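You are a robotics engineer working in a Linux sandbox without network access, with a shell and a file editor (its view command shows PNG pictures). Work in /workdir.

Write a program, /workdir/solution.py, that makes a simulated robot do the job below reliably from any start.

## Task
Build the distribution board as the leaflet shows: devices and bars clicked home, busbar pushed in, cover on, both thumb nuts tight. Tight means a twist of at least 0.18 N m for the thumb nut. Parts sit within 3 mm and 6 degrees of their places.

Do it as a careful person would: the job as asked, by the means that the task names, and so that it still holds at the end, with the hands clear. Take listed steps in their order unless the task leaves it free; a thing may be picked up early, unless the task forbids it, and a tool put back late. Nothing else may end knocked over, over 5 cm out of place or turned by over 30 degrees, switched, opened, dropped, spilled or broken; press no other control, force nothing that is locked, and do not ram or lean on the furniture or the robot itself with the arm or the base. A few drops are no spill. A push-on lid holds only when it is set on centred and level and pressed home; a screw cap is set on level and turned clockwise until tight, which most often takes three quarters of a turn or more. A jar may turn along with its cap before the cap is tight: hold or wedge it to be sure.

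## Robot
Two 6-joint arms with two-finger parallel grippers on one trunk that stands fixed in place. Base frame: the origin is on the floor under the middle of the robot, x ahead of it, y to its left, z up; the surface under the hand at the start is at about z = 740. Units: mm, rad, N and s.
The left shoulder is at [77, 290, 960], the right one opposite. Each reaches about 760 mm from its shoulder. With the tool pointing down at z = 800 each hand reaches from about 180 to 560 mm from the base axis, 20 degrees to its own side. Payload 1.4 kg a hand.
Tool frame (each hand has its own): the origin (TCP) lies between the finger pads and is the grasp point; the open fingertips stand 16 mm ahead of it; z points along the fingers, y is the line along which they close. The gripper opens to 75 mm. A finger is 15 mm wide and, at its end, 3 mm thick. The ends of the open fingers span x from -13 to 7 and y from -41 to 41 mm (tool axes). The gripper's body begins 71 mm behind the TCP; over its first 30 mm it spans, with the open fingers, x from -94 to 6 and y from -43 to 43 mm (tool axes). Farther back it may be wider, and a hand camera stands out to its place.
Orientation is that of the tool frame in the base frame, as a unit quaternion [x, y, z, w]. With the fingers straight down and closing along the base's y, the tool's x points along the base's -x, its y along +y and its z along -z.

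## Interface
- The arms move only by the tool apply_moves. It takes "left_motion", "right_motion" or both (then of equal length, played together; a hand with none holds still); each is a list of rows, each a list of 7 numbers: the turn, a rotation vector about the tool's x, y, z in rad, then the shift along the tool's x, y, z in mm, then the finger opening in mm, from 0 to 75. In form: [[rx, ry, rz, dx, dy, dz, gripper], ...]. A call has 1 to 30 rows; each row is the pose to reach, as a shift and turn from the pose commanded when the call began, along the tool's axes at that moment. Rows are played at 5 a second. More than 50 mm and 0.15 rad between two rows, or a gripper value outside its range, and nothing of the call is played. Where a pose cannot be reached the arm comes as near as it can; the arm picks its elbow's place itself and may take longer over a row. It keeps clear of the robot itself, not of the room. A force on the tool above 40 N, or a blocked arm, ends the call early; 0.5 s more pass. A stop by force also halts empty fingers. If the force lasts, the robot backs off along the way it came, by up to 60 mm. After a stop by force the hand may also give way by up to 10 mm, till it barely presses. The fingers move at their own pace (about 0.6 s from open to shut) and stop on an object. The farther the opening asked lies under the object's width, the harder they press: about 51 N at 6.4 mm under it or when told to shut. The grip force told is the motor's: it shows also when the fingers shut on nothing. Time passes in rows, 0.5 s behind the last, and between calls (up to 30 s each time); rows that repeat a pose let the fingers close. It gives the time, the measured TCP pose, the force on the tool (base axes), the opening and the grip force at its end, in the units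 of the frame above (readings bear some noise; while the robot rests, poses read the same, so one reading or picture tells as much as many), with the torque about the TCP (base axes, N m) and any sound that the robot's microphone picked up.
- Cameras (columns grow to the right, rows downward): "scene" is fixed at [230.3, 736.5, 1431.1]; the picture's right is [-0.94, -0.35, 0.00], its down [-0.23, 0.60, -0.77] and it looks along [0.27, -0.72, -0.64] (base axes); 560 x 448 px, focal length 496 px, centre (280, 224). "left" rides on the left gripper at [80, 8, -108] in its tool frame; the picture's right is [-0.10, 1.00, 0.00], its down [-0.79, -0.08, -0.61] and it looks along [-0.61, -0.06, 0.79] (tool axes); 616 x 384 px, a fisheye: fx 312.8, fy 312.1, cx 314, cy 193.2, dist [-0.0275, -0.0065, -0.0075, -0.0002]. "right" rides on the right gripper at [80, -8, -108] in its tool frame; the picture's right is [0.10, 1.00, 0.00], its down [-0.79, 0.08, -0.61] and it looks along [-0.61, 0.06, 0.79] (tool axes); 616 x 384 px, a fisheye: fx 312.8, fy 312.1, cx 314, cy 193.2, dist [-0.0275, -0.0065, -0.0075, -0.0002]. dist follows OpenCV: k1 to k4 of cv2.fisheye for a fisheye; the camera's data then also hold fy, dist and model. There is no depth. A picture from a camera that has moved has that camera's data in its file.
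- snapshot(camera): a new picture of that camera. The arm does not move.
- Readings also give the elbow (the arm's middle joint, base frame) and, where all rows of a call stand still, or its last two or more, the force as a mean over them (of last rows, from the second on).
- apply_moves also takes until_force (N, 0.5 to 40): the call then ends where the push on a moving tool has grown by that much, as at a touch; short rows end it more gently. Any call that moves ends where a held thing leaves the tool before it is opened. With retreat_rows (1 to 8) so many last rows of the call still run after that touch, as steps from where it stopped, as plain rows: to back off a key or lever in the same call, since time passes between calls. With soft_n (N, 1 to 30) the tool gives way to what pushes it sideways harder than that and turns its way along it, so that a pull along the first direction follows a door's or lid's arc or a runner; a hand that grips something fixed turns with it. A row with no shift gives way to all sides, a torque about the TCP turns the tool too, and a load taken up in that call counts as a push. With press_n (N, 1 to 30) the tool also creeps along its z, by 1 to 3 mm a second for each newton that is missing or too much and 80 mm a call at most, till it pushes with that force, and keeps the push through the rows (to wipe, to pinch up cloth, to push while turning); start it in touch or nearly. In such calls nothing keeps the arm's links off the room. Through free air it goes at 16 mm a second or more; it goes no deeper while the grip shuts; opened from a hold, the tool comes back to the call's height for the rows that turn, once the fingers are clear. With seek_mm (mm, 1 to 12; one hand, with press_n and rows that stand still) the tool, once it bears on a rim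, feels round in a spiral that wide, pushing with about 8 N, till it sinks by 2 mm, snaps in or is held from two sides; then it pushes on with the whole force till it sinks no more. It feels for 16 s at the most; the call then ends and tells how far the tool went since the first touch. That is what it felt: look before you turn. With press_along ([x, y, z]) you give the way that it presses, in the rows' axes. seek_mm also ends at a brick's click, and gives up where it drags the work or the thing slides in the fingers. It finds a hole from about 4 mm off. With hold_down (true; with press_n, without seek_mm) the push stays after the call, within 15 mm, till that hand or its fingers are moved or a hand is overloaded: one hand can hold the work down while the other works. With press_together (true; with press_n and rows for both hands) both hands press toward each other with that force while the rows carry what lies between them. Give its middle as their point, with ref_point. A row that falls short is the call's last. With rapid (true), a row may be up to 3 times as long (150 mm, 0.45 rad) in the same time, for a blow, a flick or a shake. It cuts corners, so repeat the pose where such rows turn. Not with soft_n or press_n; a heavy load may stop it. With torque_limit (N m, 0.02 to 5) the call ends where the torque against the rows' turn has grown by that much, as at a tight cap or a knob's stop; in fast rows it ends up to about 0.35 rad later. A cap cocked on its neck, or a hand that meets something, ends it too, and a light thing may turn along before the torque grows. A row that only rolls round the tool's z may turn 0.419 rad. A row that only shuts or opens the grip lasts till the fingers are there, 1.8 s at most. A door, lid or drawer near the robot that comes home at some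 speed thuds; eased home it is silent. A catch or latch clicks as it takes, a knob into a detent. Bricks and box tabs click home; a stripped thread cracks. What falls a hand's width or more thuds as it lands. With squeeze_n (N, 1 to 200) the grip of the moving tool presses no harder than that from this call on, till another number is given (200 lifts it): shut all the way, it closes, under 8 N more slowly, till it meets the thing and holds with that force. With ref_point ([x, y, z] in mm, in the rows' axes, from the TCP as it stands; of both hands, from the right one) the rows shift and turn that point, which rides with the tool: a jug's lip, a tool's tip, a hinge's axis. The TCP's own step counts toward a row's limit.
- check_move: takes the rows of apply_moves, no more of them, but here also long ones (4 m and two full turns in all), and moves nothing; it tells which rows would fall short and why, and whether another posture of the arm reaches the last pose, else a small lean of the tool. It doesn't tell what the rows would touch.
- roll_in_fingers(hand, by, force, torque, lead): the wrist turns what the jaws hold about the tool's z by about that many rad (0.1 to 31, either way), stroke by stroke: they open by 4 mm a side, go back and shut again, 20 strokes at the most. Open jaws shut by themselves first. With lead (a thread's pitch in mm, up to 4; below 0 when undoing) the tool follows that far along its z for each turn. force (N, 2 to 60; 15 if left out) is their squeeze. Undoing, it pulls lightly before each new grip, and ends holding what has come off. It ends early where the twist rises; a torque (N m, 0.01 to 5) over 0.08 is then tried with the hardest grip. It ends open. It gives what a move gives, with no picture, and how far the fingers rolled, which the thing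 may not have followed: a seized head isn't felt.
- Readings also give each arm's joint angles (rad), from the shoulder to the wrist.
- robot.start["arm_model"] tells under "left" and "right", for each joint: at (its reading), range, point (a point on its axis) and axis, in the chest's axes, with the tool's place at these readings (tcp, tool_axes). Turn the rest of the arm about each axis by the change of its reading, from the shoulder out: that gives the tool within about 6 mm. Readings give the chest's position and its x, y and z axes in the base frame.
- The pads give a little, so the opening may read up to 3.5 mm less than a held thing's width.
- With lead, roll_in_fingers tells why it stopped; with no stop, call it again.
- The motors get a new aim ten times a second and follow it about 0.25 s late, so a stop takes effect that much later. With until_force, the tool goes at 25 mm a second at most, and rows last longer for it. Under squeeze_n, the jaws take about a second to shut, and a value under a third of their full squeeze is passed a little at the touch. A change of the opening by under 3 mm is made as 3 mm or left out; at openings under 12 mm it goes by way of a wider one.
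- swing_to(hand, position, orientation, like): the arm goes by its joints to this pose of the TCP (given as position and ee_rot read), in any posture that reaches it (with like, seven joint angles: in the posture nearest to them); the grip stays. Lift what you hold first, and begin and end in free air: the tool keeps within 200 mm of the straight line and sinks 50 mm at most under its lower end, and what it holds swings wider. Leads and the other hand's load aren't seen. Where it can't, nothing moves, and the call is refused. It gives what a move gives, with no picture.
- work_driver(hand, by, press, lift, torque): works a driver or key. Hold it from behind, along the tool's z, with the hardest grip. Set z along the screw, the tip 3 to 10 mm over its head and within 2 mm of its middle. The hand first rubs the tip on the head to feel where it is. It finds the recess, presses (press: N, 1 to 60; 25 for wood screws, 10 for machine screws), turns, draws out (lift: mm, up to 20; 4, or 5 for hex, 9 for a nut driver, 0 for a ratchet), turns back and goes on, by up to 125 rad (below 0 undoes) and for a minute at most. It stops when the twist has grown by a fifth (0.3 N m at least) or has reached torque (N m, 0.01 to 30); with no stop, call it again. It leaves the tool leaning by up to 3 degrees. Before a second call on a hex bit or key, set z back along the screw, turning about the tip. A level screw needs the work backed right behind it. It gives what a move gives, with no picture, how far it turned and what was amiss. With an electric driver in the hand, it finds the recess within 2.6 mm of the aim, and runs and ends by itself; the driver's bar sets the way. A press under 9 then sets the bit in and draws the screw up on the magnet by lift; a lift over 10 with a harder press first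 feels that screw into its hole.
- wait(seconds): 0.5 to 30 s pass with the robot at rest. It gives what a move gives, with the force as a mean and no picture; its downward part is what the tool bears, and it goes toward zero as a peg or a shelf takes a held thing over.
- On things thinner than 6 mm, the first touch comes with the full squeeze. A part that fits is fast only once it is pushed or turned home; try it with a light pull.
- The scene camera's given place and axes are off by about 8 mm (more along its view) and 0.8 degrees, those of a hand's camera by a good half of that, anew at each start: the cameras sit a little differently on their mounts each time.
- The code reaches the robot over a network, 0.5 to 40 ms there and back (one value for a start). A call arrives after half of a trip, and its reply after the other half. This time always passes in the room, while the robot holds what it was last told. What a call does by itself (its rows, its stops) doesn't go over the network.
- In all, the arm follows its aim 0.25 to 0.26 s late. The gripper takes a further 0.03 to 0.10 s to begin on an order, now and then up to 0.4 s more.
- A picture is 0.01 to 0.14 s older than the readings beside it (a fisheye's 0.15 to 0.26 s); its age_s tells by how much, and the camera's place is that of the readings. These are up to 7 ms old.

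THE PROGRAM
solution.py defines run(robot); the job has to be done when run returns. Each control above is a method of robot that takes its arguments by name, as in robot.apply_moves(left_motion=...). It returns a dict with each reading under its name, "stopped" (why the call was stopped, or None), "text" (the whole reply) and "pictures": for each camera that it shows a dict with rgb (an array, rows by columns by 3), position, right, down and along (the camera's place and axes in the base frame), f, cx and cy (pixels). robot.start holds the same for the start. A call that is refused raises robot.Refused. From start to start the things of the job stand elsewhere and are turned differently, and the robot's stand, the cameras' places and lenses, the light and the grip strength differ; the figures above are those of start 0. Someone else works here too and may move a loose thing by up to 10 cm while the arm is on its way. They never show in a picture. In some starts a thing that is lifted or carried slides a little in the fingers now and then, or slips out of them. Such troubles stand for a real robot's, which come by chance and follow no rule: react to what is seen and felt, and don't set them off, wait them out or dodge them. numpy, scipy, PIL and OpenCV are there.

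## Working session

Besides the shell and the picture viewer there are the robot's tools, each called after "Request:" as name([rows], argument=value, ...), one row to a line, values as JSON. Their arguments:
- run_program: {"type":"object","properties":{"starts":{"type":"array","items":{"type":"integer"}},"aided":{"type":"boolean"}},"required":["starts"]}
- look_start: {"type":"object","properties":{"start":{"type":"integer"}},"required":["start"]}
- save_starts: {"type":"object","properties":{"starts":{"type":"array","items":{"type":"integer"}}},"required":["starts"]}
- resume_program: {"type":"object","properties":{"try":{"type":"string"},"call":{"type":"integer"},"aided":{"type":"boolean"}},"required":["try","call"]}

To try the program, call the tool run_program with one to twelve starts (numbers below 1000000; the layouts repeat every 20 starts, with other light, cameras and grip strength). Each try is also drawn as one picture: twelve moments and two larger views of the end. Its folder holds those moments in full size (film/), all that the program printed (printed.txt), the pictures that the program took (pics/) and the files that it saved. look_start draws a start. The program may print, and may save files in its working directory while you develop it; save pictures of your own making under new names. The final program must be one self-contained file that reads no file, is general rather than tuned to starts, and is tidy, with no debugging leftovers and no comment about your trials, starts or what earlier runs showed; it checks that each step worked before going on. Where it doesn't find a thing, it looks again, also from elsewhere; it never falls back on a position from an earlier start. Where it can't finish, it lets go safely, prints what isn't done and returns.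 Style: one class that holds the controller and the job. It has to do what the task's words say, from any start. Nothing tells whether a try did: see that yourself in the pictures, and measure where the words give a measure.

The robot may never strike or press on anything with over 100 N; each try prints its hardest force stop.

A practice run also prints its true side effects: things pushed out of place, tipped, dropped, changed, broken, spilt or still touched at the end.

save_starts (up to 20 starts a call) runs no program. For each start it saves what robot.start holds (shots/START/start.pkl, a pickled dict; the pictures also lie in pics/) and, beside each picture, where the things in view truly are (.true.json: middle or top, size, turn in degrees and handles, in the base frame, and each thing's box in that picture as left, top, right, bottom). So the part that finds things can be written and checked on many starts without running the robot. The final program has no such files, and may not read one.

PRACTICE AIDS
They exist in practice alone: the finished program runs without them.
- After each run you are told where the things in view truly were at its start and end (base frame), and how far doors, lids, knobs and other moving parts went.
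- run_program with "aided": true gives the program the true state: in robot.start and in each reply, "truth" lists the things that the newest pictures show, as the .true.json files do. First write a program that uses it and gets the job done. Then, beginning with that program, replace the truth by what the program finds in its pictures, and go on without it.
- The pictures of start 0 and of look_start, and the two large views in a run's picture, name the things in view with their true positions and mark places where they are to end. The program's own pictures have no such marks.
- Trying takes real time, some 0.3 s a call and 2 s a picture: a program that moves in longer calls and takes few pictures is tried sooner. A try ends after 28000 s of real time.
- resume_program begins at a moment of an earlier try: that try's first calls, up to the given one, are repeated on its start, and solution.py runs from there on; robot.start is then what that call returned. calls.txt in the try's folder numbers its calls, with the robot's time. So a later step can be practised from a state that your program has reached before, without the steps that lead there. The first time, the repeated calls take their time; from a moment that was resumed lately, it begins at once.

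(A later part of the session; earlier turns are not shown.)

View /workdir/tmp/m0.png

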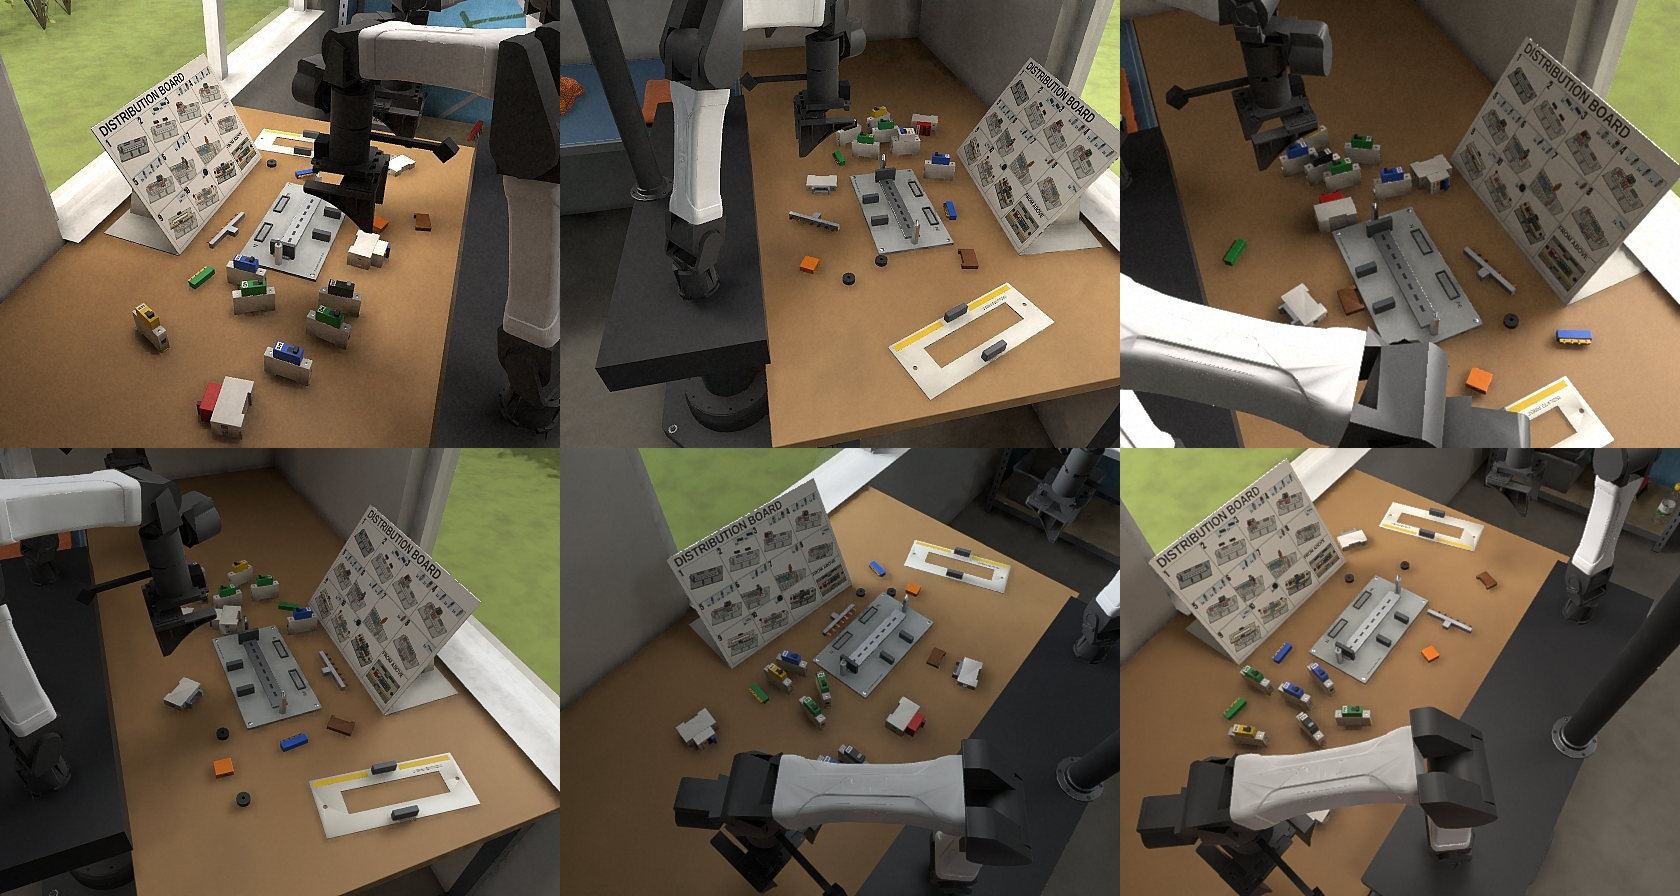

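```bash
cd /workdir; mkdir -p dev; cat > dev/kin.py <<'E'
import numpy as np, pickle
from scipy.spatial.transform import Rotation as Rot
def load(s): return pickle.load(open(f'/workdir/shots/{s}/start.pkl','rb'))
class Kin:
    def __init__(s,m,chest):
        idx=[0,1,3,4,5,6]
        s.at=np.array(m['at'])[idx]; s.rng=np.array(m['range'])[idx]
        s.pt=np.array(m['point'])[idx]+chest; s.ax=np.array(m['axis'])[idx]
        s.ax/=np.linalg.norm(s.ax,axis=1)[:,None]
        s.p=np.array(m['tcp'])+chest; s.R=Rot.from_matrix(np.array(m['tool_axes']).T).as_matrix()
    def fk(s,q,full=False):
        R=np.eye(3); t=np.zeros(3); pts=[];axs=[]
        for i in range(6):
            pts.append(R@s.pt[i]+t); axs.append(R@s.ax[i])
            Ri=Rot.from_rotvec(s.ax[i]*(q[i]-s.at[i])).as_matrix()
            t=t+R@(s.pt[i]-Ri@s.pt[i]); R=R@Ri
        if full: return R@s.p+t,R@s.R,np.array(pts),np.array(axs)
        return R@s.p+t,R@s.R
if __name__=='__main__':
    np.set_printoptions(precision=3,suppress=True)
    for st in [0,1,2]:
        S=load(st)
        print(S['chest position'],S['chest axes'],S['left_position'],S['right_position'],S['left_joint angles'],S['right_joint angles'])
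        for h in ['left','right']:
            k=Kin(S['arm_model'][h],np.array(S['chest position']))
            p,R,pts,axs=k.fk(np.array([0,0,0,0,np.pi/2,0]),True)
            print(h,p,'\n',R,'\n',np.c_[pts,axs])
E
python3 dev/kin.py
```

```text
[-0.0, -0.0, 959.9] [[1.0, -0.0004, 0.0], [0.0004, 1.0, 0.0], [0.0, 0.0, 1.0]] [311.5, 120.9, 986.3] [299.0, -147.9, 985.9] [0.546, 0.281, 0.0, 1.478, 1.381, 1.573, 0.543] [0.492, 0.188, 0.0, 1.595, 1.36, 1.567, 0.492]
left [  63.865  300.027 1709.259] 
 [[ 1.  0. -0.]
 [-0.  1. -0.]
 [ 0.  0.  1.]] 
 [[  60.     300.     919.       0.       0.      -1.   ]
 [  80.014  299.99   959.9     -0.       1.       0.   ]
 [  79.988  299.995 1223.896   -0.       1.       0.   ]
 [  19.958  299.981 1468.908   -0.       1.       0.   ]
 [ -19.53   299.973 1542.904   -1.      -0.      -0.   ]
 [  19.916  299.959 1578.208    0.       0.      -1.   ]]
right [  64.002 -300.042 1709.191] 
 [[ 1.  0. -0.]
 [-0.  1.  0.]
 [ 0. -0.  1.]] 
 [[  60.    -300.     919.       0.       0.       1.   ]
 [  80.    -299.955  959.9      0.       1.       0.   ]
 [  80.017 -299.96  1223.879    0.       1.      -0.   ]
 [  19.956 -300.031 1468.87     0.       1.      -0.   ]
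 [ -19.531 -300.055 1542.908    1.      -0.       0.   ]
 [  19.961 -300.035 1578.17    -0.       0.       1.   ]]
[-0.0, -0.0, 959.8] [[1.0, 0.0, 0.0], [0.0, 1.0, 0.0], [0.0, 0.0, 1.0]] [247.5, 474.4, 1029.1] [265.0, -68.6, 986.1] [-0.641, 0.079, 0.0, 1.55, 1.51, 1.58, -0.639] [0.749, 0.253, 0.0, 1.515, 1.367, 1.569, 0.747]
left [  63.993  299.983 1709.023] 
 [[ 1.  0. -0.]
 [-0.  1.  0.]
 [ 0. -0.  1.]] 
 [[  60.     300.     918.9      0.       0.      -1.   ]
 [  79.94   299.965  959.8      0.       1.       0.   ]
 [  80.036  299.954 1223.803    0.       1.      -0.   ]
 [  20.039  299.964 1468.753    0.       1.      -0.   ]
 [ -19.501  299.982 1542.768   -1.       0.       0.   ]
 [  19.972  300.013 1578.057    0.      -0.      -1.   ]]
right [  64.065 -299.942 1709.032] 
 [[ 1.  0. -0.]
 [-0.  1. -0.]
 [ 0.  0.  1.]] 
 [[  60.    -300.     918.9      0.       0.       1.   ]
 [  79.953 -299.969  959.8      0.       1.       0.   ]
 [  80.055 -299.992 1223.824    0.       1.       0.   ]
 [  20.08  -299.989 1468.73     0.       1.       0.   ]
 [ -19.487 -299.984 1542.729    1.      -0.      -0.   ]
 [  20.052 -300.    1578.033   -0.      -0.       1.   ]]
[-0.0, -0.0, 960.1] [[1.0, 0.0, 0.0], [0.0, 1.0, 0.0], [0.0, 0.0, 1.0]] [306.2, 131.3, 986.2] [265.0, -454.6, 983.3] [0.524, 0.243, 0.0, 1.529, 1.37, 1.566, 0.522] [-0.55, 0.073, 0.0, 1.737, 1.325, 1.581, -0.548]
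left [  64.049  299.969 1709.41 ] 
 [[ 1.  0.  0.]
 [-0.  1.  0.]
 [-0. -0.  1.]] 
 [[  60.     300.     919.2      0.       0.      -1.   ]
 [  79.982  299.997  960.1      0.       1.       0.   ]
 [  80.012  299.923 1224.082    0.       1.      -0.   ]
 [  20.017  299.939 1469.07     0.       1.       0.   ]
 [ -19.519  300.014 1543.053   -1.       0.       0.   ]
 [  20.059  300.007 1578.371   -0.      -0.      -1.   ]]
right [  64.037 -300.034 1709.479] 
 [[ 1. -0. -0.]
 [ 0.  1. -0.]
 [ 0.  0.  1.]] 
 [[  60.    -300.     919.2      0.       0.       1.   ]
 [  80.014 -299.933  960.1     -0.       1.       0.   ]
 [  79.985 -300.011 1224.114   -0.       1.      -0.   ]
 [  20.002 -300.035 1469.147   -0.       1.      -0.   ]
 [ -19.556 -300.047 1543.083    1.       0.       0.   ]
 [  19.995 -299.968 1578.45    -0.      -0.       1.   ]]
```

```bash
cd /workdir; cat > dev/cam.py <<'E'
import numpy as np, json, cv2
class Cam:
    def __init__(s,d):
        s.p=np.array(d['position'],float); R=np.array([d['right'],d['down'],d['along']],float).T
        u,_,v=np.linalg.svd(R); s.R=u@v
        s.f=np.array([d['f'],d.get('fy',d['f'])]); s.c=np.array([d['cx'],d['cy']]); s.k=np.array(d['dist']) if 'dist' in d else None
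        s.rgb=d.get('rgb')
    def proj(s,P):
        q=(np.asarray(P,float)-s.p)@s.R
        if s.k is None: return q[...,:2]/q[...,2:]*s.f+s.c
        r=np.hypot(q[...,0],q[...,1])+1e-12; t=np.arctan2(r,q[...,2]); t2=t*t
        td=t*(1+t2*(s.k[0]+t2*(s.k[1]+t2*(s.k[2]+t2*s.k[3]))))
        return q[...,:2]*(td/r)[...,None]*s.f+s.c
    def ray(s,uv):
        m=(np.asarray(uv,float)-s.c)/s.f
        if s.k is None: d=np.concatenate([m,np.ones_like(m[...,:1])],-1)
        else:
            td=np.linalg.norm(m,axis=-1)+1e-12; t=td.copy()
            for _ in range(12):
                t2=t*t; t=td/(1+t2*(s.k[0]+t2*(s.k[1]+t2*(s.k[2]+t2*s.k[3]))))
            d=np.concatenate([m*(np.sin(t)/td)[...,None],np.cos(t)[...,None]],-1)
        d=d@s.R.T
        return d/np.linalg.norm(d,axis=-1,keepdims=True)
    def onz(s,uv,z):
        d=s.ray(uv); return s.p+d*((z-s.p[2])/d[...,2])[...,None]
def loadcam(stem):
    d=json.load(open(stem+'.json')); d['rgb']=cv2.imread(stem+'.png')[...,::-1].copy(); return Cam(d)
E
cd dev; python3 -c "
from cam import *
c=loadcam('../shots/0/pics/000_scene')
print(c.onz([[180,254],[261,159],[315,280],[239,259],[288,182]],740))
"
```

```text
[[ 680.99063423  117.59822373  740.        ]
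 [ 663.58627626 -273.27396004  740.        ]
 [ 402.02047828   90.39135364  740.        ]
 [ 562.63924604   88.68259072  740.        ]
 [ 562.61108685 -200.151584    740.        ]]
```

```bash
cd /workdir; cat > dev/base0.py <<'E'
import numpy as np, pickle, os, time
from scipy.spatial.transform import Rotation as Rot
np.set_printoptions(precision=2,suppress=True,linewidth=200)
DOWN=np.diag([-1.,1,-1])
def rv(v): return Rot.from_rotvec(v).as_matrix()
def rz(a): return rv([0,0,np.radians(a)])
def ry(a): return rv([0,np.radians(a),0])
def rx(a): return rv([np.radians(a),0,0])
class B:
    def __init__(s,robot):
        s.r=robot; s.last=robot.start; s.log=[]
        s.cmd={h:s.meas(h) for h in ('left','right')}
        s.grip={h:75. for h in ('left','right')}
    def meas(s,h):
        return np.array(s.last[h+'_position'],float),Rot.from_quat(s.last[h+'_ee_rot']).as_matrix()
    def rows(s,h,p,R,g,step=40,rstep=0.13,n=1):
        p0,R0=s.cmd[h]
        d=R0.T@(np.array(p,float)-p0); w=Rot.from_matrix(R0.T@R).as_rotvec()
        n=max(n,int(np.ceil(np.linalg.norm(d)/step)),int(np.ceil(np.linalg.norm(w)/rstep)))
        return [[*map(float,w*(i+1)/n),*map(float,d*(i+1)/n),float(g)] for i in range(n)]
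    def go(s,h,p,R=None,g=None,step=40,n=1,hold=0,verbose=False,**kw):
        if R is None: R=s.cmd[h][1]
        if g is None: g=s.grip[h]
        rows=s.rows(h,p,R,g,step,n=n); rows+= [rows[-1]]*hold
        s.last=s.r.apply_moves(**{h+'_motion':rows},**kw); s.grip[h]=g
        s.cmd[h]=(np.array(p,float),R)
        pm,Rm=s.meas(h)
        print(h,'go',np.array(p),'err',pm-p,np.degrees(Rot.from_matrix(Rm@R.T).as_rotvec()),'F',s.last[h+'_ft_force'],'w',s.last[h+'_width'],'stop',s.last['stopped'],'t',s.last['clock'])
        if verbose: print(s.last['text'], s.last.keys(), list(s.last.get('pictures',{})))
        return s.last
    def snap(s,c,tag=''):
        r=s.r.snapshot(camera=c); s.log.append((tag,c,r,dict(s.cmd),{k:v for k,v in s.last.items() if k!='pictures'})); return r
    def save(s): pickle.dump(s.log,open('log.pkl','wb'))
E
cat dev/base0.py > solution.py; cat >> solution.py <<'E'
def run(robot):
    b=B(robot)
    print(os.getcwd(), os.listdir('.'), [a for a in dir(robot) if not a.startswith('_')])
    b.go('right',[300,-420,1000],DOWN,verbose=True)
    h='left'
    for y in (60,-30,-120):
        R=rz(-20)@ry(-50)@DOWN
        b.go(h,[600,y,930],R,hold=2)
        r=b.snap(h)
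    print(r.keys(), r['text'])
    for y in (-120,-30,60):
        R=rz(-20)@ry(-45)@DOWN
        b.go(h,[590,y,1000],R,hold=2)
        r=b.snap(h)
    b.snap('scene')
    b.save()
E
```

```text
(no output)
```

Request:
run_program(starts=[0], aided=true)

```text
start 0: the program ran to its end; ended at 11 s after 14 calls; force stops 0; side effects: none; picture: runs/002_start0/film.png
truly, at the start (base frame, mm): comb busbar middle [634.0, -9.0, 747.0], turned -99.0 degrees; board cover middle [593.0, -426.0, 751.0], turned 4.0 degrees; main switch middle [457.0, 382.0, 758.0], turned 11.0 degrees; earth leakage breaker middle [328.0, -39.0, 758.0], turned 179.0 degrees; circuit breaker middle [635.0, 300.0, 777.0], turned -114.0 degrees; circuit breaker middle [533.0, 124.0, 777.0], turned -89.0 degrees; circuit breaker middle [350.0, 192.0, 777.0], turned -97.0 degrees; circuit breaker middle [389.0, 286.0, 777.0], turned -90.0 degrees; circuit breaker middle [349.0, 122.0, 777.0], turned -84.0 degrees; circuit breaker middle [495.0, 176.0, 777.0], turned -61.0 degrees; arrester socket middle [341.0, -409.0, 749.0], turned 178.0 degrees; end stop middle [242.0, -192.0, 745.0], turned -166.0 degrees; arrester cartridge middle [332.0, -146.0, 747.0], turned -19.0 degrees; neutral bar middle [546.0, -283.0, 747.0], turned -140.0 degrees; earth bar middle [624.0, 142.0, 747.0], turned 73.0 degrees; thumb nut middle [386.0, -252.0, 746.0], turned -71.0 degrees
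truly, at the end (base frame, mm): comb busbar middle [634.0, -9.0, 747.0], turned -99.0 degrees; board cover middle [593.0, -426.0, 751.0], turned 4.0 degrees; main switch middle [457.0, 382.0, 758.0], turned 11.0 degrees; earth leakage breaker middle [328.0, -39.0, 758.0], turned 179.0 degrees; circuit breaker middle [635.0, 300.0, 777.0], turned -114.0 degrees; circuit breaker middle [533.0, 124.0, 777.0], turned -89.0 degrees; circuit breaker middle [350.0, 192.0, 777.0], turned -97.0 degrees; circuit breaker middle [389.0, 286.0, 777.0], turned -90.0 degrees; circuit breaker middle [349.0, 122.0, 777.0], turned -84.0 degrees; circuit breaker middle [495.0, 176.0, 777.0], turned -61.0 degrees; arrester socket middle [341.0, -409.0, 749.0], turned 178.0 degrees; end stop middle [242.0, -192.0, 745.0], turned -166.0 degrees; arrester cartridge middle [332.0, -146.0, 747.0], turned -19.0 degrees; neutral bar middle [546.0, -283.0, 747.0], turned -140.0 degrees; earth bar middle [624.0, 142.0, 747.0], turned 73.0 degrees; thumb nut middle [386.0, -252.0, 746.0], turned -71.0 degrees
/workdir/runs/002_start0 ['.link', 'solution.py', 'printed.txt', 'pics'] ['Refused', 'start']
right go [ 300 -420 1000] err [ 0.7 -1.8  1. ] [-0.34  0.23 -0.23] F [0.5, 0.8, -0.1] w 75.0 stop None t 2.0
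clock: 2.0
left_position: [311.4, 120.8, 986.3]
left_ee_rot: [0.002, 1.0, 0.001, 0.002]
left_ft_force: [0.2, -0.1, -0.3]
left_ft_torque: [0.01, 0.0, -0.01]
left_width: 75.0
left_grasp_force: 0.1
left_joint angles: [0.546, 0.281, 0.0, 1.478, 1.381, 1.574, 0.543]
left_elbow: [139.9, 252.1, 1214.0]
right_position: [300.7, -421.8, 1001.0]
right_ee_rot: [0.002, 1.0, -0.003, -0.002]
right_ft_force: [0.5, 0.8, -0.1]
right_ft_torque: [-0.03, -0.01, -0.03]
right_width: 75.0
right_grasp_force: 0.0
right_joint angles: [-0.4, 0.147, 0.0, 1.587, 1.41, 1.578, -0.398]
right_elbow: [114.0, -323.1, 1221.0]
right joints allow a turn about the tool's z of: [2.618, -1.745]
chest position: [-0.0, -0.0, 959.9]
chest axes: [[1.0, 0.0, 0.0], [0.0, 1.0, 0.0], [0.0, 0.0, 1.0]] dict_keys(['stopped', 'text', 'clock', 'left_position', 'left_ee_rot', 'left_ft_force', 'left_ft_torque', 'left_width', 'left_grasp_force', 'left_joint angles', 'left_elbow', 'right_position', 'right_ee_rot', 'right_ft_force', 'right_ft_torque', 'right_width', 'right_grasp_force', 'right_joint angles', 'right_elbow', "right joints allow a turn about the tool's z of", 'chest position', 'chest axes', 'truth', 'pictures']) []
left go [600  60 930] err [-1.4 -0.5  2.9] [ 0.   -0.11  0.05] F [0.3, -0.1, 0.7] w 75.0 stop None t 4.5
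left go [600 -30 930] err [-0.6  1.3  3.4] [-0.24 -0.22 -0.3 ] F [-1.2, 0.5, -0.2] w 75.0 stop None t 6.0
left go [ 600 -120  930] err [-0.4 38.2 -1.8] [ 0.06  0.24 -0.21] F [-0.8, 0.8, 0.5] w 75.0 stop None t 7.1
dict_keys(['stopped', 'text', 'taken', 'truth', 'pictures']) taken
left go [ 590 -120 1000] err [  8.2  37.9 -70.9] [-1.56 -4.47 -0.16] F [-0.6, 0.5, 0.2] w 75.0 stop None t 7.9
left go [ 590  -30 1000] err [ 10.3  39.5 -67.8] [-1.83 -5.    0.28] F [1.8, -1.3, -1.0] w 75.0 stop None t 9.5
left go [ 590   60 1000] err [  8.6  41.8 -74.1] [-1.6  -4.31  0.31] F [0.6, -0.2, 0.0] w 75.0 stop None t 11.0
```

```bash
cd /workdir; ls runs/002_start0 runs/002_start0/pics; cat runs/002_start0/calls.txt | cut -c1-200; cat > dev/mont.py <<'E'
import sys
from PIL import Image
# usage: mont.py out cols scale files...
out,cols,sc=sys.argv[1],int(sys.argv[2]),float(sys.argv[3]); fs=sys.argv[4:]
ims=[Image.open(f).convert('RGB') for f in fs]
ims=[i.rotate(180) if ('left' in f or 'right' in f) else i for i,f in zip(ims,fs)]
ims=[i.resize((int(i.width*sc),int(i.height*sc)),Image.LANCZOS) for i in ims]
w=max(i.width for i in ims);h=max(i.height for i in ims)
W=Image.new('RGB',(w*cols,h*((len(ims)+cols-1)//cols)))
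for k,i in enumerate(ims): W.paste(i,(w*(k%cols),h*(k//cols)))
W.save(out)
E
python3 dev/mont.py tmp/a.png 2 1.3 runs/002_start0/pics/*left.png
```

```text
runs/002_start0:
calls.txt
film
film.png
log.pkl
pics
printed.txt
solution.py

runs/002_start0/pics:
000_left.json
000_left.png
000_right.json
000_right.png
000_scene.json
000_scene.png
003_left.json
003_left.png
006_left.json
006_left.png
008_left.json
008_left.png
010_left.json
010_left.png
012_left.json
012_left.png
014_left.json
014_left.png
015_scene.json
015_scene.png
1 2.0 s apply_moves
2 4.5 s apply_moves
3 4.5 s snapshot
4 6.0 s apply_moves
5 6.0 s snapshot
6 7.1 s apply_moves
7 7.2 s snapshot
8 7.9 s apply_moves
9 7.9 s snapshot
10 9.5 s apply_moves
11 9.5 s snapshot
12 11.0 s apply_moves
13 11.0 s snapshot
14 11.0 s snapshot
```

View /workdir/tmp/a.png

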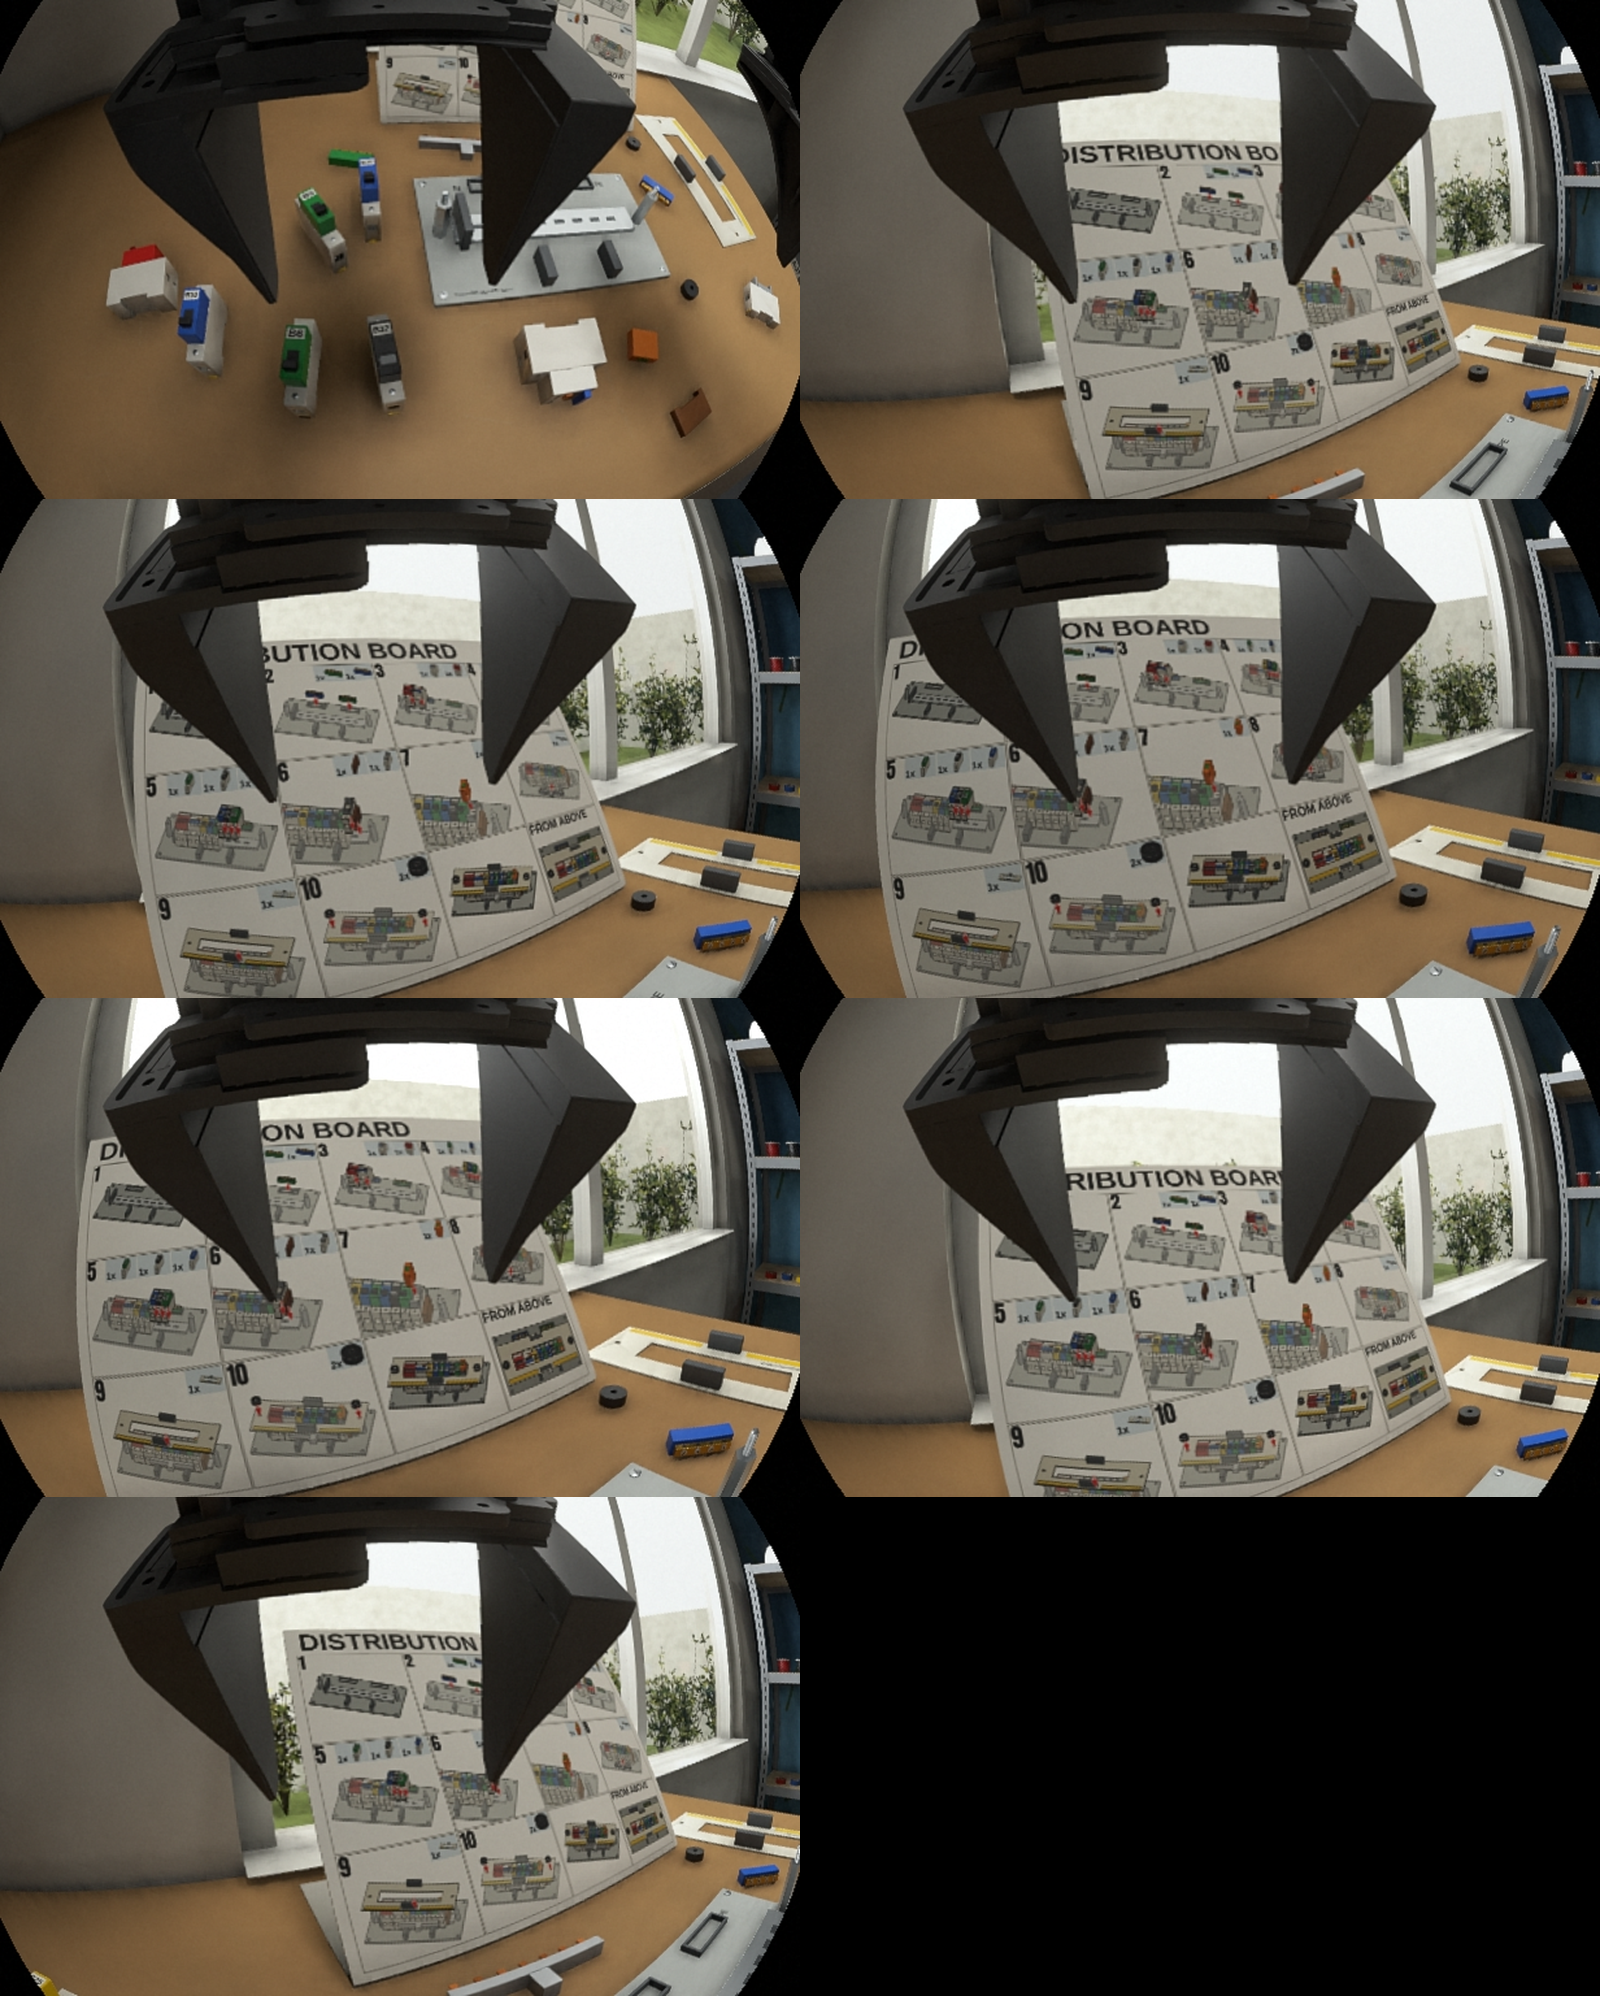

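```bash
cd /workdir/dev; cat >> cam.py <<'E'
def tri(cams,uvs):
    A=np.zeros((3,3));b=np.zeros(3)
    for c,uv in zip(cams,uvs):
        d=c.ray(np.array(uv,float)); M=np.eye(3)-np.outer(d,d); A+=M; b+=M@c.p
    return np.linalg.solve(A,b)
E
python3 -c "
from cam import *
c=loadcam('../shots/0/pics/000_scene'); d=loadcam('../runs/002_start0/pics/014_left')
f=lambda x,y:(615-x/1.3,383-(y-1497)/1.3)
print(tri([c,d],[(91.5,128),f(284,1630)]),tri([c,d],[(180,254),f(355,1986)]),tri([c,d],[(261,159),f(677,1850)]))
"
cat > base1.py <<'E'
import numpy as np, pickle, os, time
from scipy.spatial.transform import Rotation as Rot
np.set_printoptions(precision=2,suppress=True,linewidth=200)
DOWN=np.diag([-1.,1,-1])
def rv(v): return Rot.from_rotvec(v).as_matrix()
def rz(a): return rv([0,0,np.radians(a)])
def ry(a): return rv([0,np.radians(a),0])
def rx(a): return rv([np.radians(a),0,0])
class Kin:
    def __init__(s,m,chest):
        idx=[0,1,3,4,5,6]
        s.at=np.array(m['at'])[idx]; s.rng=np.array(m['range'])[idx]
        s.pt=np.array(m['point'])[idx]+chest; s.ax=np.array(m['axis'])[idx]
        s.ax/=np.linalg.norm(s.ax,axis=1)[:,None]
        s.p=np.array(m['tcp'])+chest; s.R=Rot.from_matrix(np.array(m['tool_axes']).T).as_matrix()
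    def fk(s,q,full=False):
        R=np.eye(3); t=np.zeros(3); pts=[];axs=[]
        Rs=Rot.from_rotvec(s.ax*(q-s.at)[:,None]).as_matrix()
        for i in range(6):
            pts.append(R@s.pt[i]+t); axs.append(R@s.ax[i])
            t=t+R@(s.pt[i]-Rs[i]@s.pt[i]); R=R@Rs[i]
        if full: return R@s.p+t,R@s.R,np.array(pts),np.array(axs)
        return R@s.p+t,R@s.R
    def ik(s,p,R,q=None,n=60):
        q=s.at.copy() if q is None else q.copy()
        for it in range(n):
            pp,RR,pts,axs=s.fk(q,True)
            e=np.r_[p-pp,200*Rot.from_matrix(R@RR.T).as_rotvec()]
            if np.linalg.norm(e)<0.05: break
            J=np.r_[np.cross(axs,pp-pts).T,200*axs.T]
            dq=np.linalg.solve(J.T@J+25*np.eye(6),J.T@e); m=np.abs(dq).max()
            if m>0.4: dq*=0.4/m
            q=np.clip(q+dq,s.rng[:,0],s.rng[:,1])
        return q,np.linalg.norm(e)
E
python3 - <<'E'
from base1 import *
S=pickle.load(open('../shots/0/start.pkl','rb'))
k=Kin(S['arm_model']['left'],np.array(S['chest position']))
for z in (790,870,950):
  for y in (70,-25):
    for pit in (40,50,65):
      x=672+(z-740)*0.47-45
      for yaw in (0,-15):
        q,e=k.ik(np.array([x,y,z]),rz(yaw)@ry(-pit)@DOWN); print(z,y,pit,yaw,q,round(e,1))
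E
```

```text
[ 813.22556503  111.90425598 1012.10734231] [689.59405075 107.59881497 751.86278805] [ 617.06680192 -154.3876827   819.54368467]
790 70 40 0 [0.42 1.26 0.69 0.53 1.84 0.33] 0.0
790 70 40 -15 [0.39 1.21 0.81 0.43 1.65 0.1 ] 0.0
790 70 50 0 [0.44 1.1  1.11 0.11 1.9  0.29] 0.0
790 70 50 -15 [0.39 1.07 1.19 0.02 1.67 0.08] 0.0
790 70 65 0 [ 0.47  1.05  1.43 -0.43  1.99  0.21] 0.0
790 70 65 -15 [ 0.4   1.02  1.5  -0.52  1.7   0.06] 0.0
790 -25 40 0 [0.56 1.53 0.15 0.83 1.92 0.45] 36.1
790 -25 40 -15 [0.53 1.51 0.2  0.74 1.74 0.21] 25.8
790 -25 50 0 [0.58 1.53 0.24 0.59 2.01 0.4 ] 0.8
790 -25 50 -15 [0.54 1.31 0.7  0.28 1.79 0.18] 0.0
790 -25 65 0 [ 0.62  1.24  1.01 -0.17  2.12  0.29] 0.0
790 -25 65 -15 [ 0.56  1.17  1.18 -0.32  1.84  0.13] 0.0
870 70 40 0 [0.39 1.44 0.03 0.99 1.82 0.31] 33.3
870 70 40 -15 [0.36 1.44 0.03 0.96 1.64 0.08] 26.8
870 70 50 0 [0.41 1.25 0.49 0.57 1.88 0.27] 0.0
870 70 50 -15 [0.37 1.15 0.69 0.43 1.65 0.07] 0.0
870 70 65 0 [ 0.43  1.01  1.15 -0.11  1.96  0.19] 0.0
870 70 65 -15 [ 0.37  0.97  1.24 -0.2   1.67  0.05] 0.0
870 -25 40 0 [0.53 1.46 0.03 1.   1.9  0.42] 73.8
870 -25 40 -15 [0.5  1.46 0.03 0.94 1.72 0.18] 63.9
870 -25 50 0 [0.55 1.49 0.03 0.81 1.98 0.37] 41.1
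870 -25 50 -15 [0.51 1.49 0.03 0.75 1.76 0.16] 28.4
870 -25 65 0 [0.58 1.33 0.51 0.24 2.09 0.27] 0.0
870 -25 65 -15 [0.53 1.18 0.82 0.02 1.81 0.11] 0.0
950 70 40 0 [0.37 1.33 0.03 1.09 1.8  0.28] 85.1
950 70 40 -15 [0.34 1.33 0.03 1.06 1.62 0.06] 79.3
950 70 50 0 [0.39 1.35 0.03 0.91 1.86 0.25] 48.9
950 70 50 -15 [0.34 1.35 0.03 0.88 1.63 0.05] 41.5
950 70 65 0 [0.41 1.19 0.48 0.37 1.94 0.18] 0.0
950 70 65 -15 [0.35 1.08 0.69 0.23 1.65 0.04] 0.0
950 -25 40 0 [0.5  1.35 0.03 1.08 1.88 0.39] 122.7
950 -25 40 -15 [0.48 1.35 0.03 1.04 1.71 0.16] 113.5
950 -25 50 0 [0.52 1.37 0.03 0.9  1.96 0.34] 87.8
950 -25 50 -15 [0.48 1.37 0.03 0.85 1.74 0.14] 76.3
950 -25 65 0 [0.55 1.43 0.03 0.6  2.06 0.25] 40.6
950 -25 65 -15 [0.5  1.43 0.03 0.55 1.78 0.1 ] 26.2
```

```bash
cd /workdir; cat >> dev/base1.py <<'E'
class B:
    def __init__(s,robot):
        s.r=robot; s.last=robot.start; s.log=[]
        s.cmd={h:s.meas(h) for h in ('left','right')}
        s.grip={h:75. for h in ('left','right')}
        s.kin={h:Kin(robot.start['arm_model'][h],np.array(robot.start['chest position'])) for h in s.cmd}
    def meas(s,h):
        return np.array(s.last[h+'_position'],float),Rot.from_quat(s.last[h+'_ee_rot']).as_matrix()
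    def q(s,h): return np.array(s.last[h+'_joint angles'])[[0,1,3,4,5,6]]
    def ok(s,h,p,R): return s.kin[h].ik(np.array(p,float),R,s.q(h))[1]<0.5
    def rows(s,h,p,R,g,step=40,rstep=0.13,n=1):
        p0,R0=s.cmd[h]
        d=R0.T@(np.array(p,float)-p0); w=Rot.from_matrix(R0.T@R).as_rotvec()
        n=max(n,int(np.ceil(np.linalg.norm(d)/step)),int(np.ceil(np.linalg.norm(w)/rstep)))
        return [[*map(float,w*(i+1)/n),*map(float,d*(i+1)/n),float(g)] for i in range(n)]
    def go(s,h,p,R=None,g=None,step=40,n=1,hold=0,verbose=False,**kw):
        if R is None: R=s.cmd[h][1]
        if g is None: g=s.grip[h]
        if not s.ok(h,p,R): print('unreachable',h,p); return None
        rows=s.rows(h,p,R,g,step,n=n); rows+= [rows[-1]]*hold
        s.last=s.r.apply_moves(**{h+'_motion':rows},**kw); s.grip[h]=g
        s.cmd[h]=(np.array(p,float),R)
        pm,Rm=s.meas(h)
        print(h,'go',np.array(p),'err',pm-p,np.degrees(Rot.from_matrix(Rm@R.T).as_rotvec()),'F',s.last[h+'_ft_force'],'w',s.last[h+'_width'],'stop',s.last['stopped'],'t',s.last['clock'])
        if verbose: print(s.last['text'], s.last.keys(), list(s.last.get('pictures',{})))
        return s.last
    def snap(s,c,tag=''):
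        r=s.r.snapshot(camera=c); s.log.append((tag,c,r,dict(s.cmd),{k:v for k,v in s.last.items() if k!='pictures'})); return r
    def save(s): pickle.dump(s.log,open('log.pkl','wb'))
E
cat dev/base1.py > solution.py; cat >> solution.py <<'E'
def run(robot):
    b=B(robot)
    b.go('right',[300,-420,1000],DOWN)
    for h,ys,sg in (('left',(65,-25),-1),('right',(-215,-125),1)):
        b.go(h,[520,ys[0],950],rz(sg*10)@ry(-55)@DOWN)
        for z,pit in ((810,48),(870,62),(935,72)):
            for y in ys:
                R=rz(sg*10)@ry(-pit)@DOWN
                x=680+(z-740)*0.48-45
                while not b.ok(h,[x+5,y,z],R): x-=5
                b.go(h,[x,y,z],R,hold=2)
                r=b.snap(h)
        b.go(h,[520,ys[0],950],rz(sg*10)@ry(-55)@DOWN)
        b.go(h,[300,-sg*420,1000],DOWN)
    b.snap('scene')
    b.save()
E
```

```text
(no output)
```

Request:
run_program(starts=[0])

```text
start 0: the program ran to its end; ended at 35 s after 32 calls; force stops 0; side effects: none; picture: runs/003_start0/film.png
truly, at the start (base frame, mm): comb busbar middle [634.0, -9.0, 747.0], turned -99.0 degrees; board cover middle [593.0, -426.0, 751.0], turned 4.0 degrees; main switch middle [457.0, 382.0, 758.0], turned 11.0 degrees; earth leakage breaker middle [328.0, -39.0, 758.0], turned 179.0 degrees; circuit breaker middle [635.0, 300.0, 777.0], turned -114.0 degrees; circuit breaker middle [533.0, 124.0, 777.0], turned -89.0 degrees; circuit breaker middle [350.0, 192.0, 777.0], turned -97.0 degrees; circuit breaker middle [389.0, 286.0, 777.0], turned -90.0 degrees; circuit breaker middle [349.0, 122.0, 777.0], turned -84.0 degrees; circuit breaker middle [495.0, 176.0, 777.0], turned -61.0 degrees; arrester socket middle [341.0, -409.0,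 749.0], turned 178.0 degrees; end stop middle [242.0, -192.0, 745.0], turned -166.0 degrees; arrester cartridge middle [332.0, -146.0, 747.0], turned -19.0 degrees; neutral bar middle [546.0, -283.0, 747.0], turned -140.0 degrees; earth bar middle [624.0, 142.0, 747.0], turned 73.0 degrees; thumb nut middle [386.0, -252.0, 746.0], turned -71.0 degrees
truly, at the end (base frame, mm): comb busbar middle [634.0, -9.0, 747.0], turned -99.0 degrees; board cover middle [593.0, -426.0, 751.0], turned 4.0 degrees; main switch middle [457.0, 382.0, 758.0], turned 11.0 degrees; earth leakage breaker middle [328.0, -39.0, 758.0], turned 179.0 degrees; circuit breaker middle [635.0, 300.0, 777.0], turned -114.0 degrees; circuit breaker middle [533.0, 124.0, 777.0], turned -89.0 degrees; circuit breaker middle [350.0, 192.0, 777.0], turned -97.0 degrees; circuit breaker middle [389.0, 286.0, 777.0], turned -90.0 degrees; circuit breaker middle [349.0, 122.0, 777.0], turned -84.0 degrees; circuit breaker middle [495.0, 176.0, 777.0], turned -61.0 degrees; arrester socket middle [341.0, -409.0, 749.0], turned 178.0 degrees; end stop middle [242.0, -192.0, 745.0], turned -166.0 degrees; arrester cartridge middle [332.0, -146.0, 747.0], turned -19.0 degrees; neutral bar middle [546.0, -283.0, 747.0], turned -140.0 degrees; earth bar middle [624.0, 142.0, 747.0], turned 73.0 degrees; thumb nut middle [386.0, -252.0, 746.0], turned -71.0 degrees
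right go [ 300 -420 1000] err [ 0.6 -1.8  0.4] [-0.34  0.11 -0.23] F [0.1, 0.9, -0.2] w 75.0 stop None t 1.9
left go [520  65 950] err [-0.4 -0.8  2.9] [-0.21 -0.12 -0.06] F [1.6, -1.0, 0.7] w 75.0 stop None t 4.3
left go [668.6  65.  810. ] err [1.8 0.3 3.7] [-0.09 -0.19  0.3 ] F [-0.9, 0.0, 0.1] w 75.0 stop None t 6.4
left go [643.6 -25.  810. ] err [-0.5 -0.4  2.5] [-0.15 -0.08 -0.11] F [-1.1, 1.3, 0.1] w 75.0 stop None t 8.0
left go [697.4  65.  870. ] err [-0.3  1.9 -7.7] [0.09 0.68 0.38] F [0.4, -0.2, 0.0] w 75.0 stop None t 9.7
left go [692.4 -25.  870. ] err [0.9 0.  3. ] [-0.21 -0.22 -0.15] F [-2.2, 1.0, -0.1] w 75.0 stop None t 11.2
left go [728.6  65.  935. ] err [0.9 3.  0.6] [-0.15 -0.02  0.25] F [3.2, -1.1, -0.2] w 75.0 stop None t 12.8
left go [713.6 -25.  935. ] err [-0.8 -0.8  1.9] [-0.14 -0.09 -0.17] F [-3.5, 1.4, 0.1] w 75.0 stop None t 14.5
left go [520  65 950] err [ 1.   1.3 -1. ] [ 0.15 -0.15  0.25] F [1.3, -0.8, -0.8] w 75.0 stop None t 16.2
left go [ 300  420 1000] err [ 0.  -0.9  1. ] [-0.23 -0.23  0.  ] F [-1.4, -1.1, -0.7] w 75.0 stop None t 19.0
right go [ 520 -215  950] err [-0.3 -0.6  2.2] [ 0.05 -0.13  0.11] F [0.8, -0.2, 1.0] w 75.0 stop None t 21.2
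right go [ 668.6 -215.   810. ] err [-0.4  1.2  0.6] [ 0.01 -0.34 -0.09] F [-1.3, 0.0, -0.4] w 75.0 stop None t 23.3
right go [ 668.6 -125.   810. ] err [0.5 0.6 2.5] [ 0.22 -0.22  0.26] F [-1.4, 0.0, 0.7] w 75.0 stop None t 24.8
right go [ 697.4 -215.   870. ] err [-2.   0.3 -2. ] [-0.16  0.16 -0.18] F [0.5, 0.3, 0.2] w 75.0 stop None t 26.4
right go [ 697.4 -125.   870. ] err [-0.9  0.6  1.8] [ 0.01 -0.4   0.29] F [-1.0, 0.3, -0.1] w 75.0 stop None t 27.9
right go [ 728.6 -215.   935. ] err [ 0.1 -0.4 -5.9] [-0.09  0.62 -0.38] F [0.2, 0.5, -0.6] w 75.0 stop None t 29.4
right go [ 728.6 -125.   935. ] err [-0.4  1.1  2.3] [-0.09 -0.37  0.12] F [-1.9, -1.3, -0.4] w 75.0 stop None t 31.0
right go [ 520 -215  950] err [1.9 1.7 0.2] [-0.02 -0.4  -0.2 ] F [1.2, 0.1, -0.1] w 75.0 stop None t 32.7
right go [ 300 -420 1000] err [0.1 2.5 0.5] [ 0.34 -0.11  0.11] F [0.3, -0.2, 0.1] w 75.0 stop None t 34.8
```

```bash
cd /workdir; ls runs/003_start0/pics/*png; cat > dev/leaf.py <<'E'
from cam import *
import glob,sys
run=sys.argv[1]
fs=sorted(glob.glob(run+'/pics/*png'))
fs=[f for f in fs if 'scene' not in f and '000_' not in f]
sc=3.2
U,V=np.meshgrid(np.arange(0,440,1/sc),np.arange(0,330,1/sc))
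up=np.array([np.sin(np.radians(25.7)),0,np.cos(np.radians(25.7))])
P=np.array([684,135,740.])+U[...,None]*np.array([-0.03,-1,0])+(320-V)[...,None]*up
for i,f in enumerate(fs):
    c=loadcam(f[:-4]); uv=c.proj(P).astype(np.float32)
    im=cv2.remap(c.rgb,uv[...,0],uv[...,1],cv2.INTER_LANCZOS4)
    cv2.imwrite(f'/workdir/tmp/leaf{i}.png',im[...,::-1])
E
cd dev; python3 leaf.py ../runs/003_start0; cd ..;  python3 dev/mont.py tmp/a.png 4 0.3 tmp/leaf{0,1,2,3,4,5,6,7,8,9,10,11}.png
```

```text
runs/003_start0/pics/000_left.png
runs/003_start0/pics/000_right.png
runs/003_start0/pics/000_scene.png
runs/003_start0/pics/005_left.png
runs/003_start0/pics/007_left.png
runs/003_start0/pics/009_left.png
runs/003_start0/pics/011_left.png
runs/003_start0/pics/014_left.png
runs/003_start0/pics/016_left.png
runs/003_start0/pics/022_right.png
runs/003_start0/pics/025_right.png
runs/003_start0/pics/027_right.png
runs/003_start0/pics/029_right.png
runs/003_start0/pics/031_right.png
runs/003_start0/pics/034_right.png
runs/003_start0/pics/037_scene.png
```

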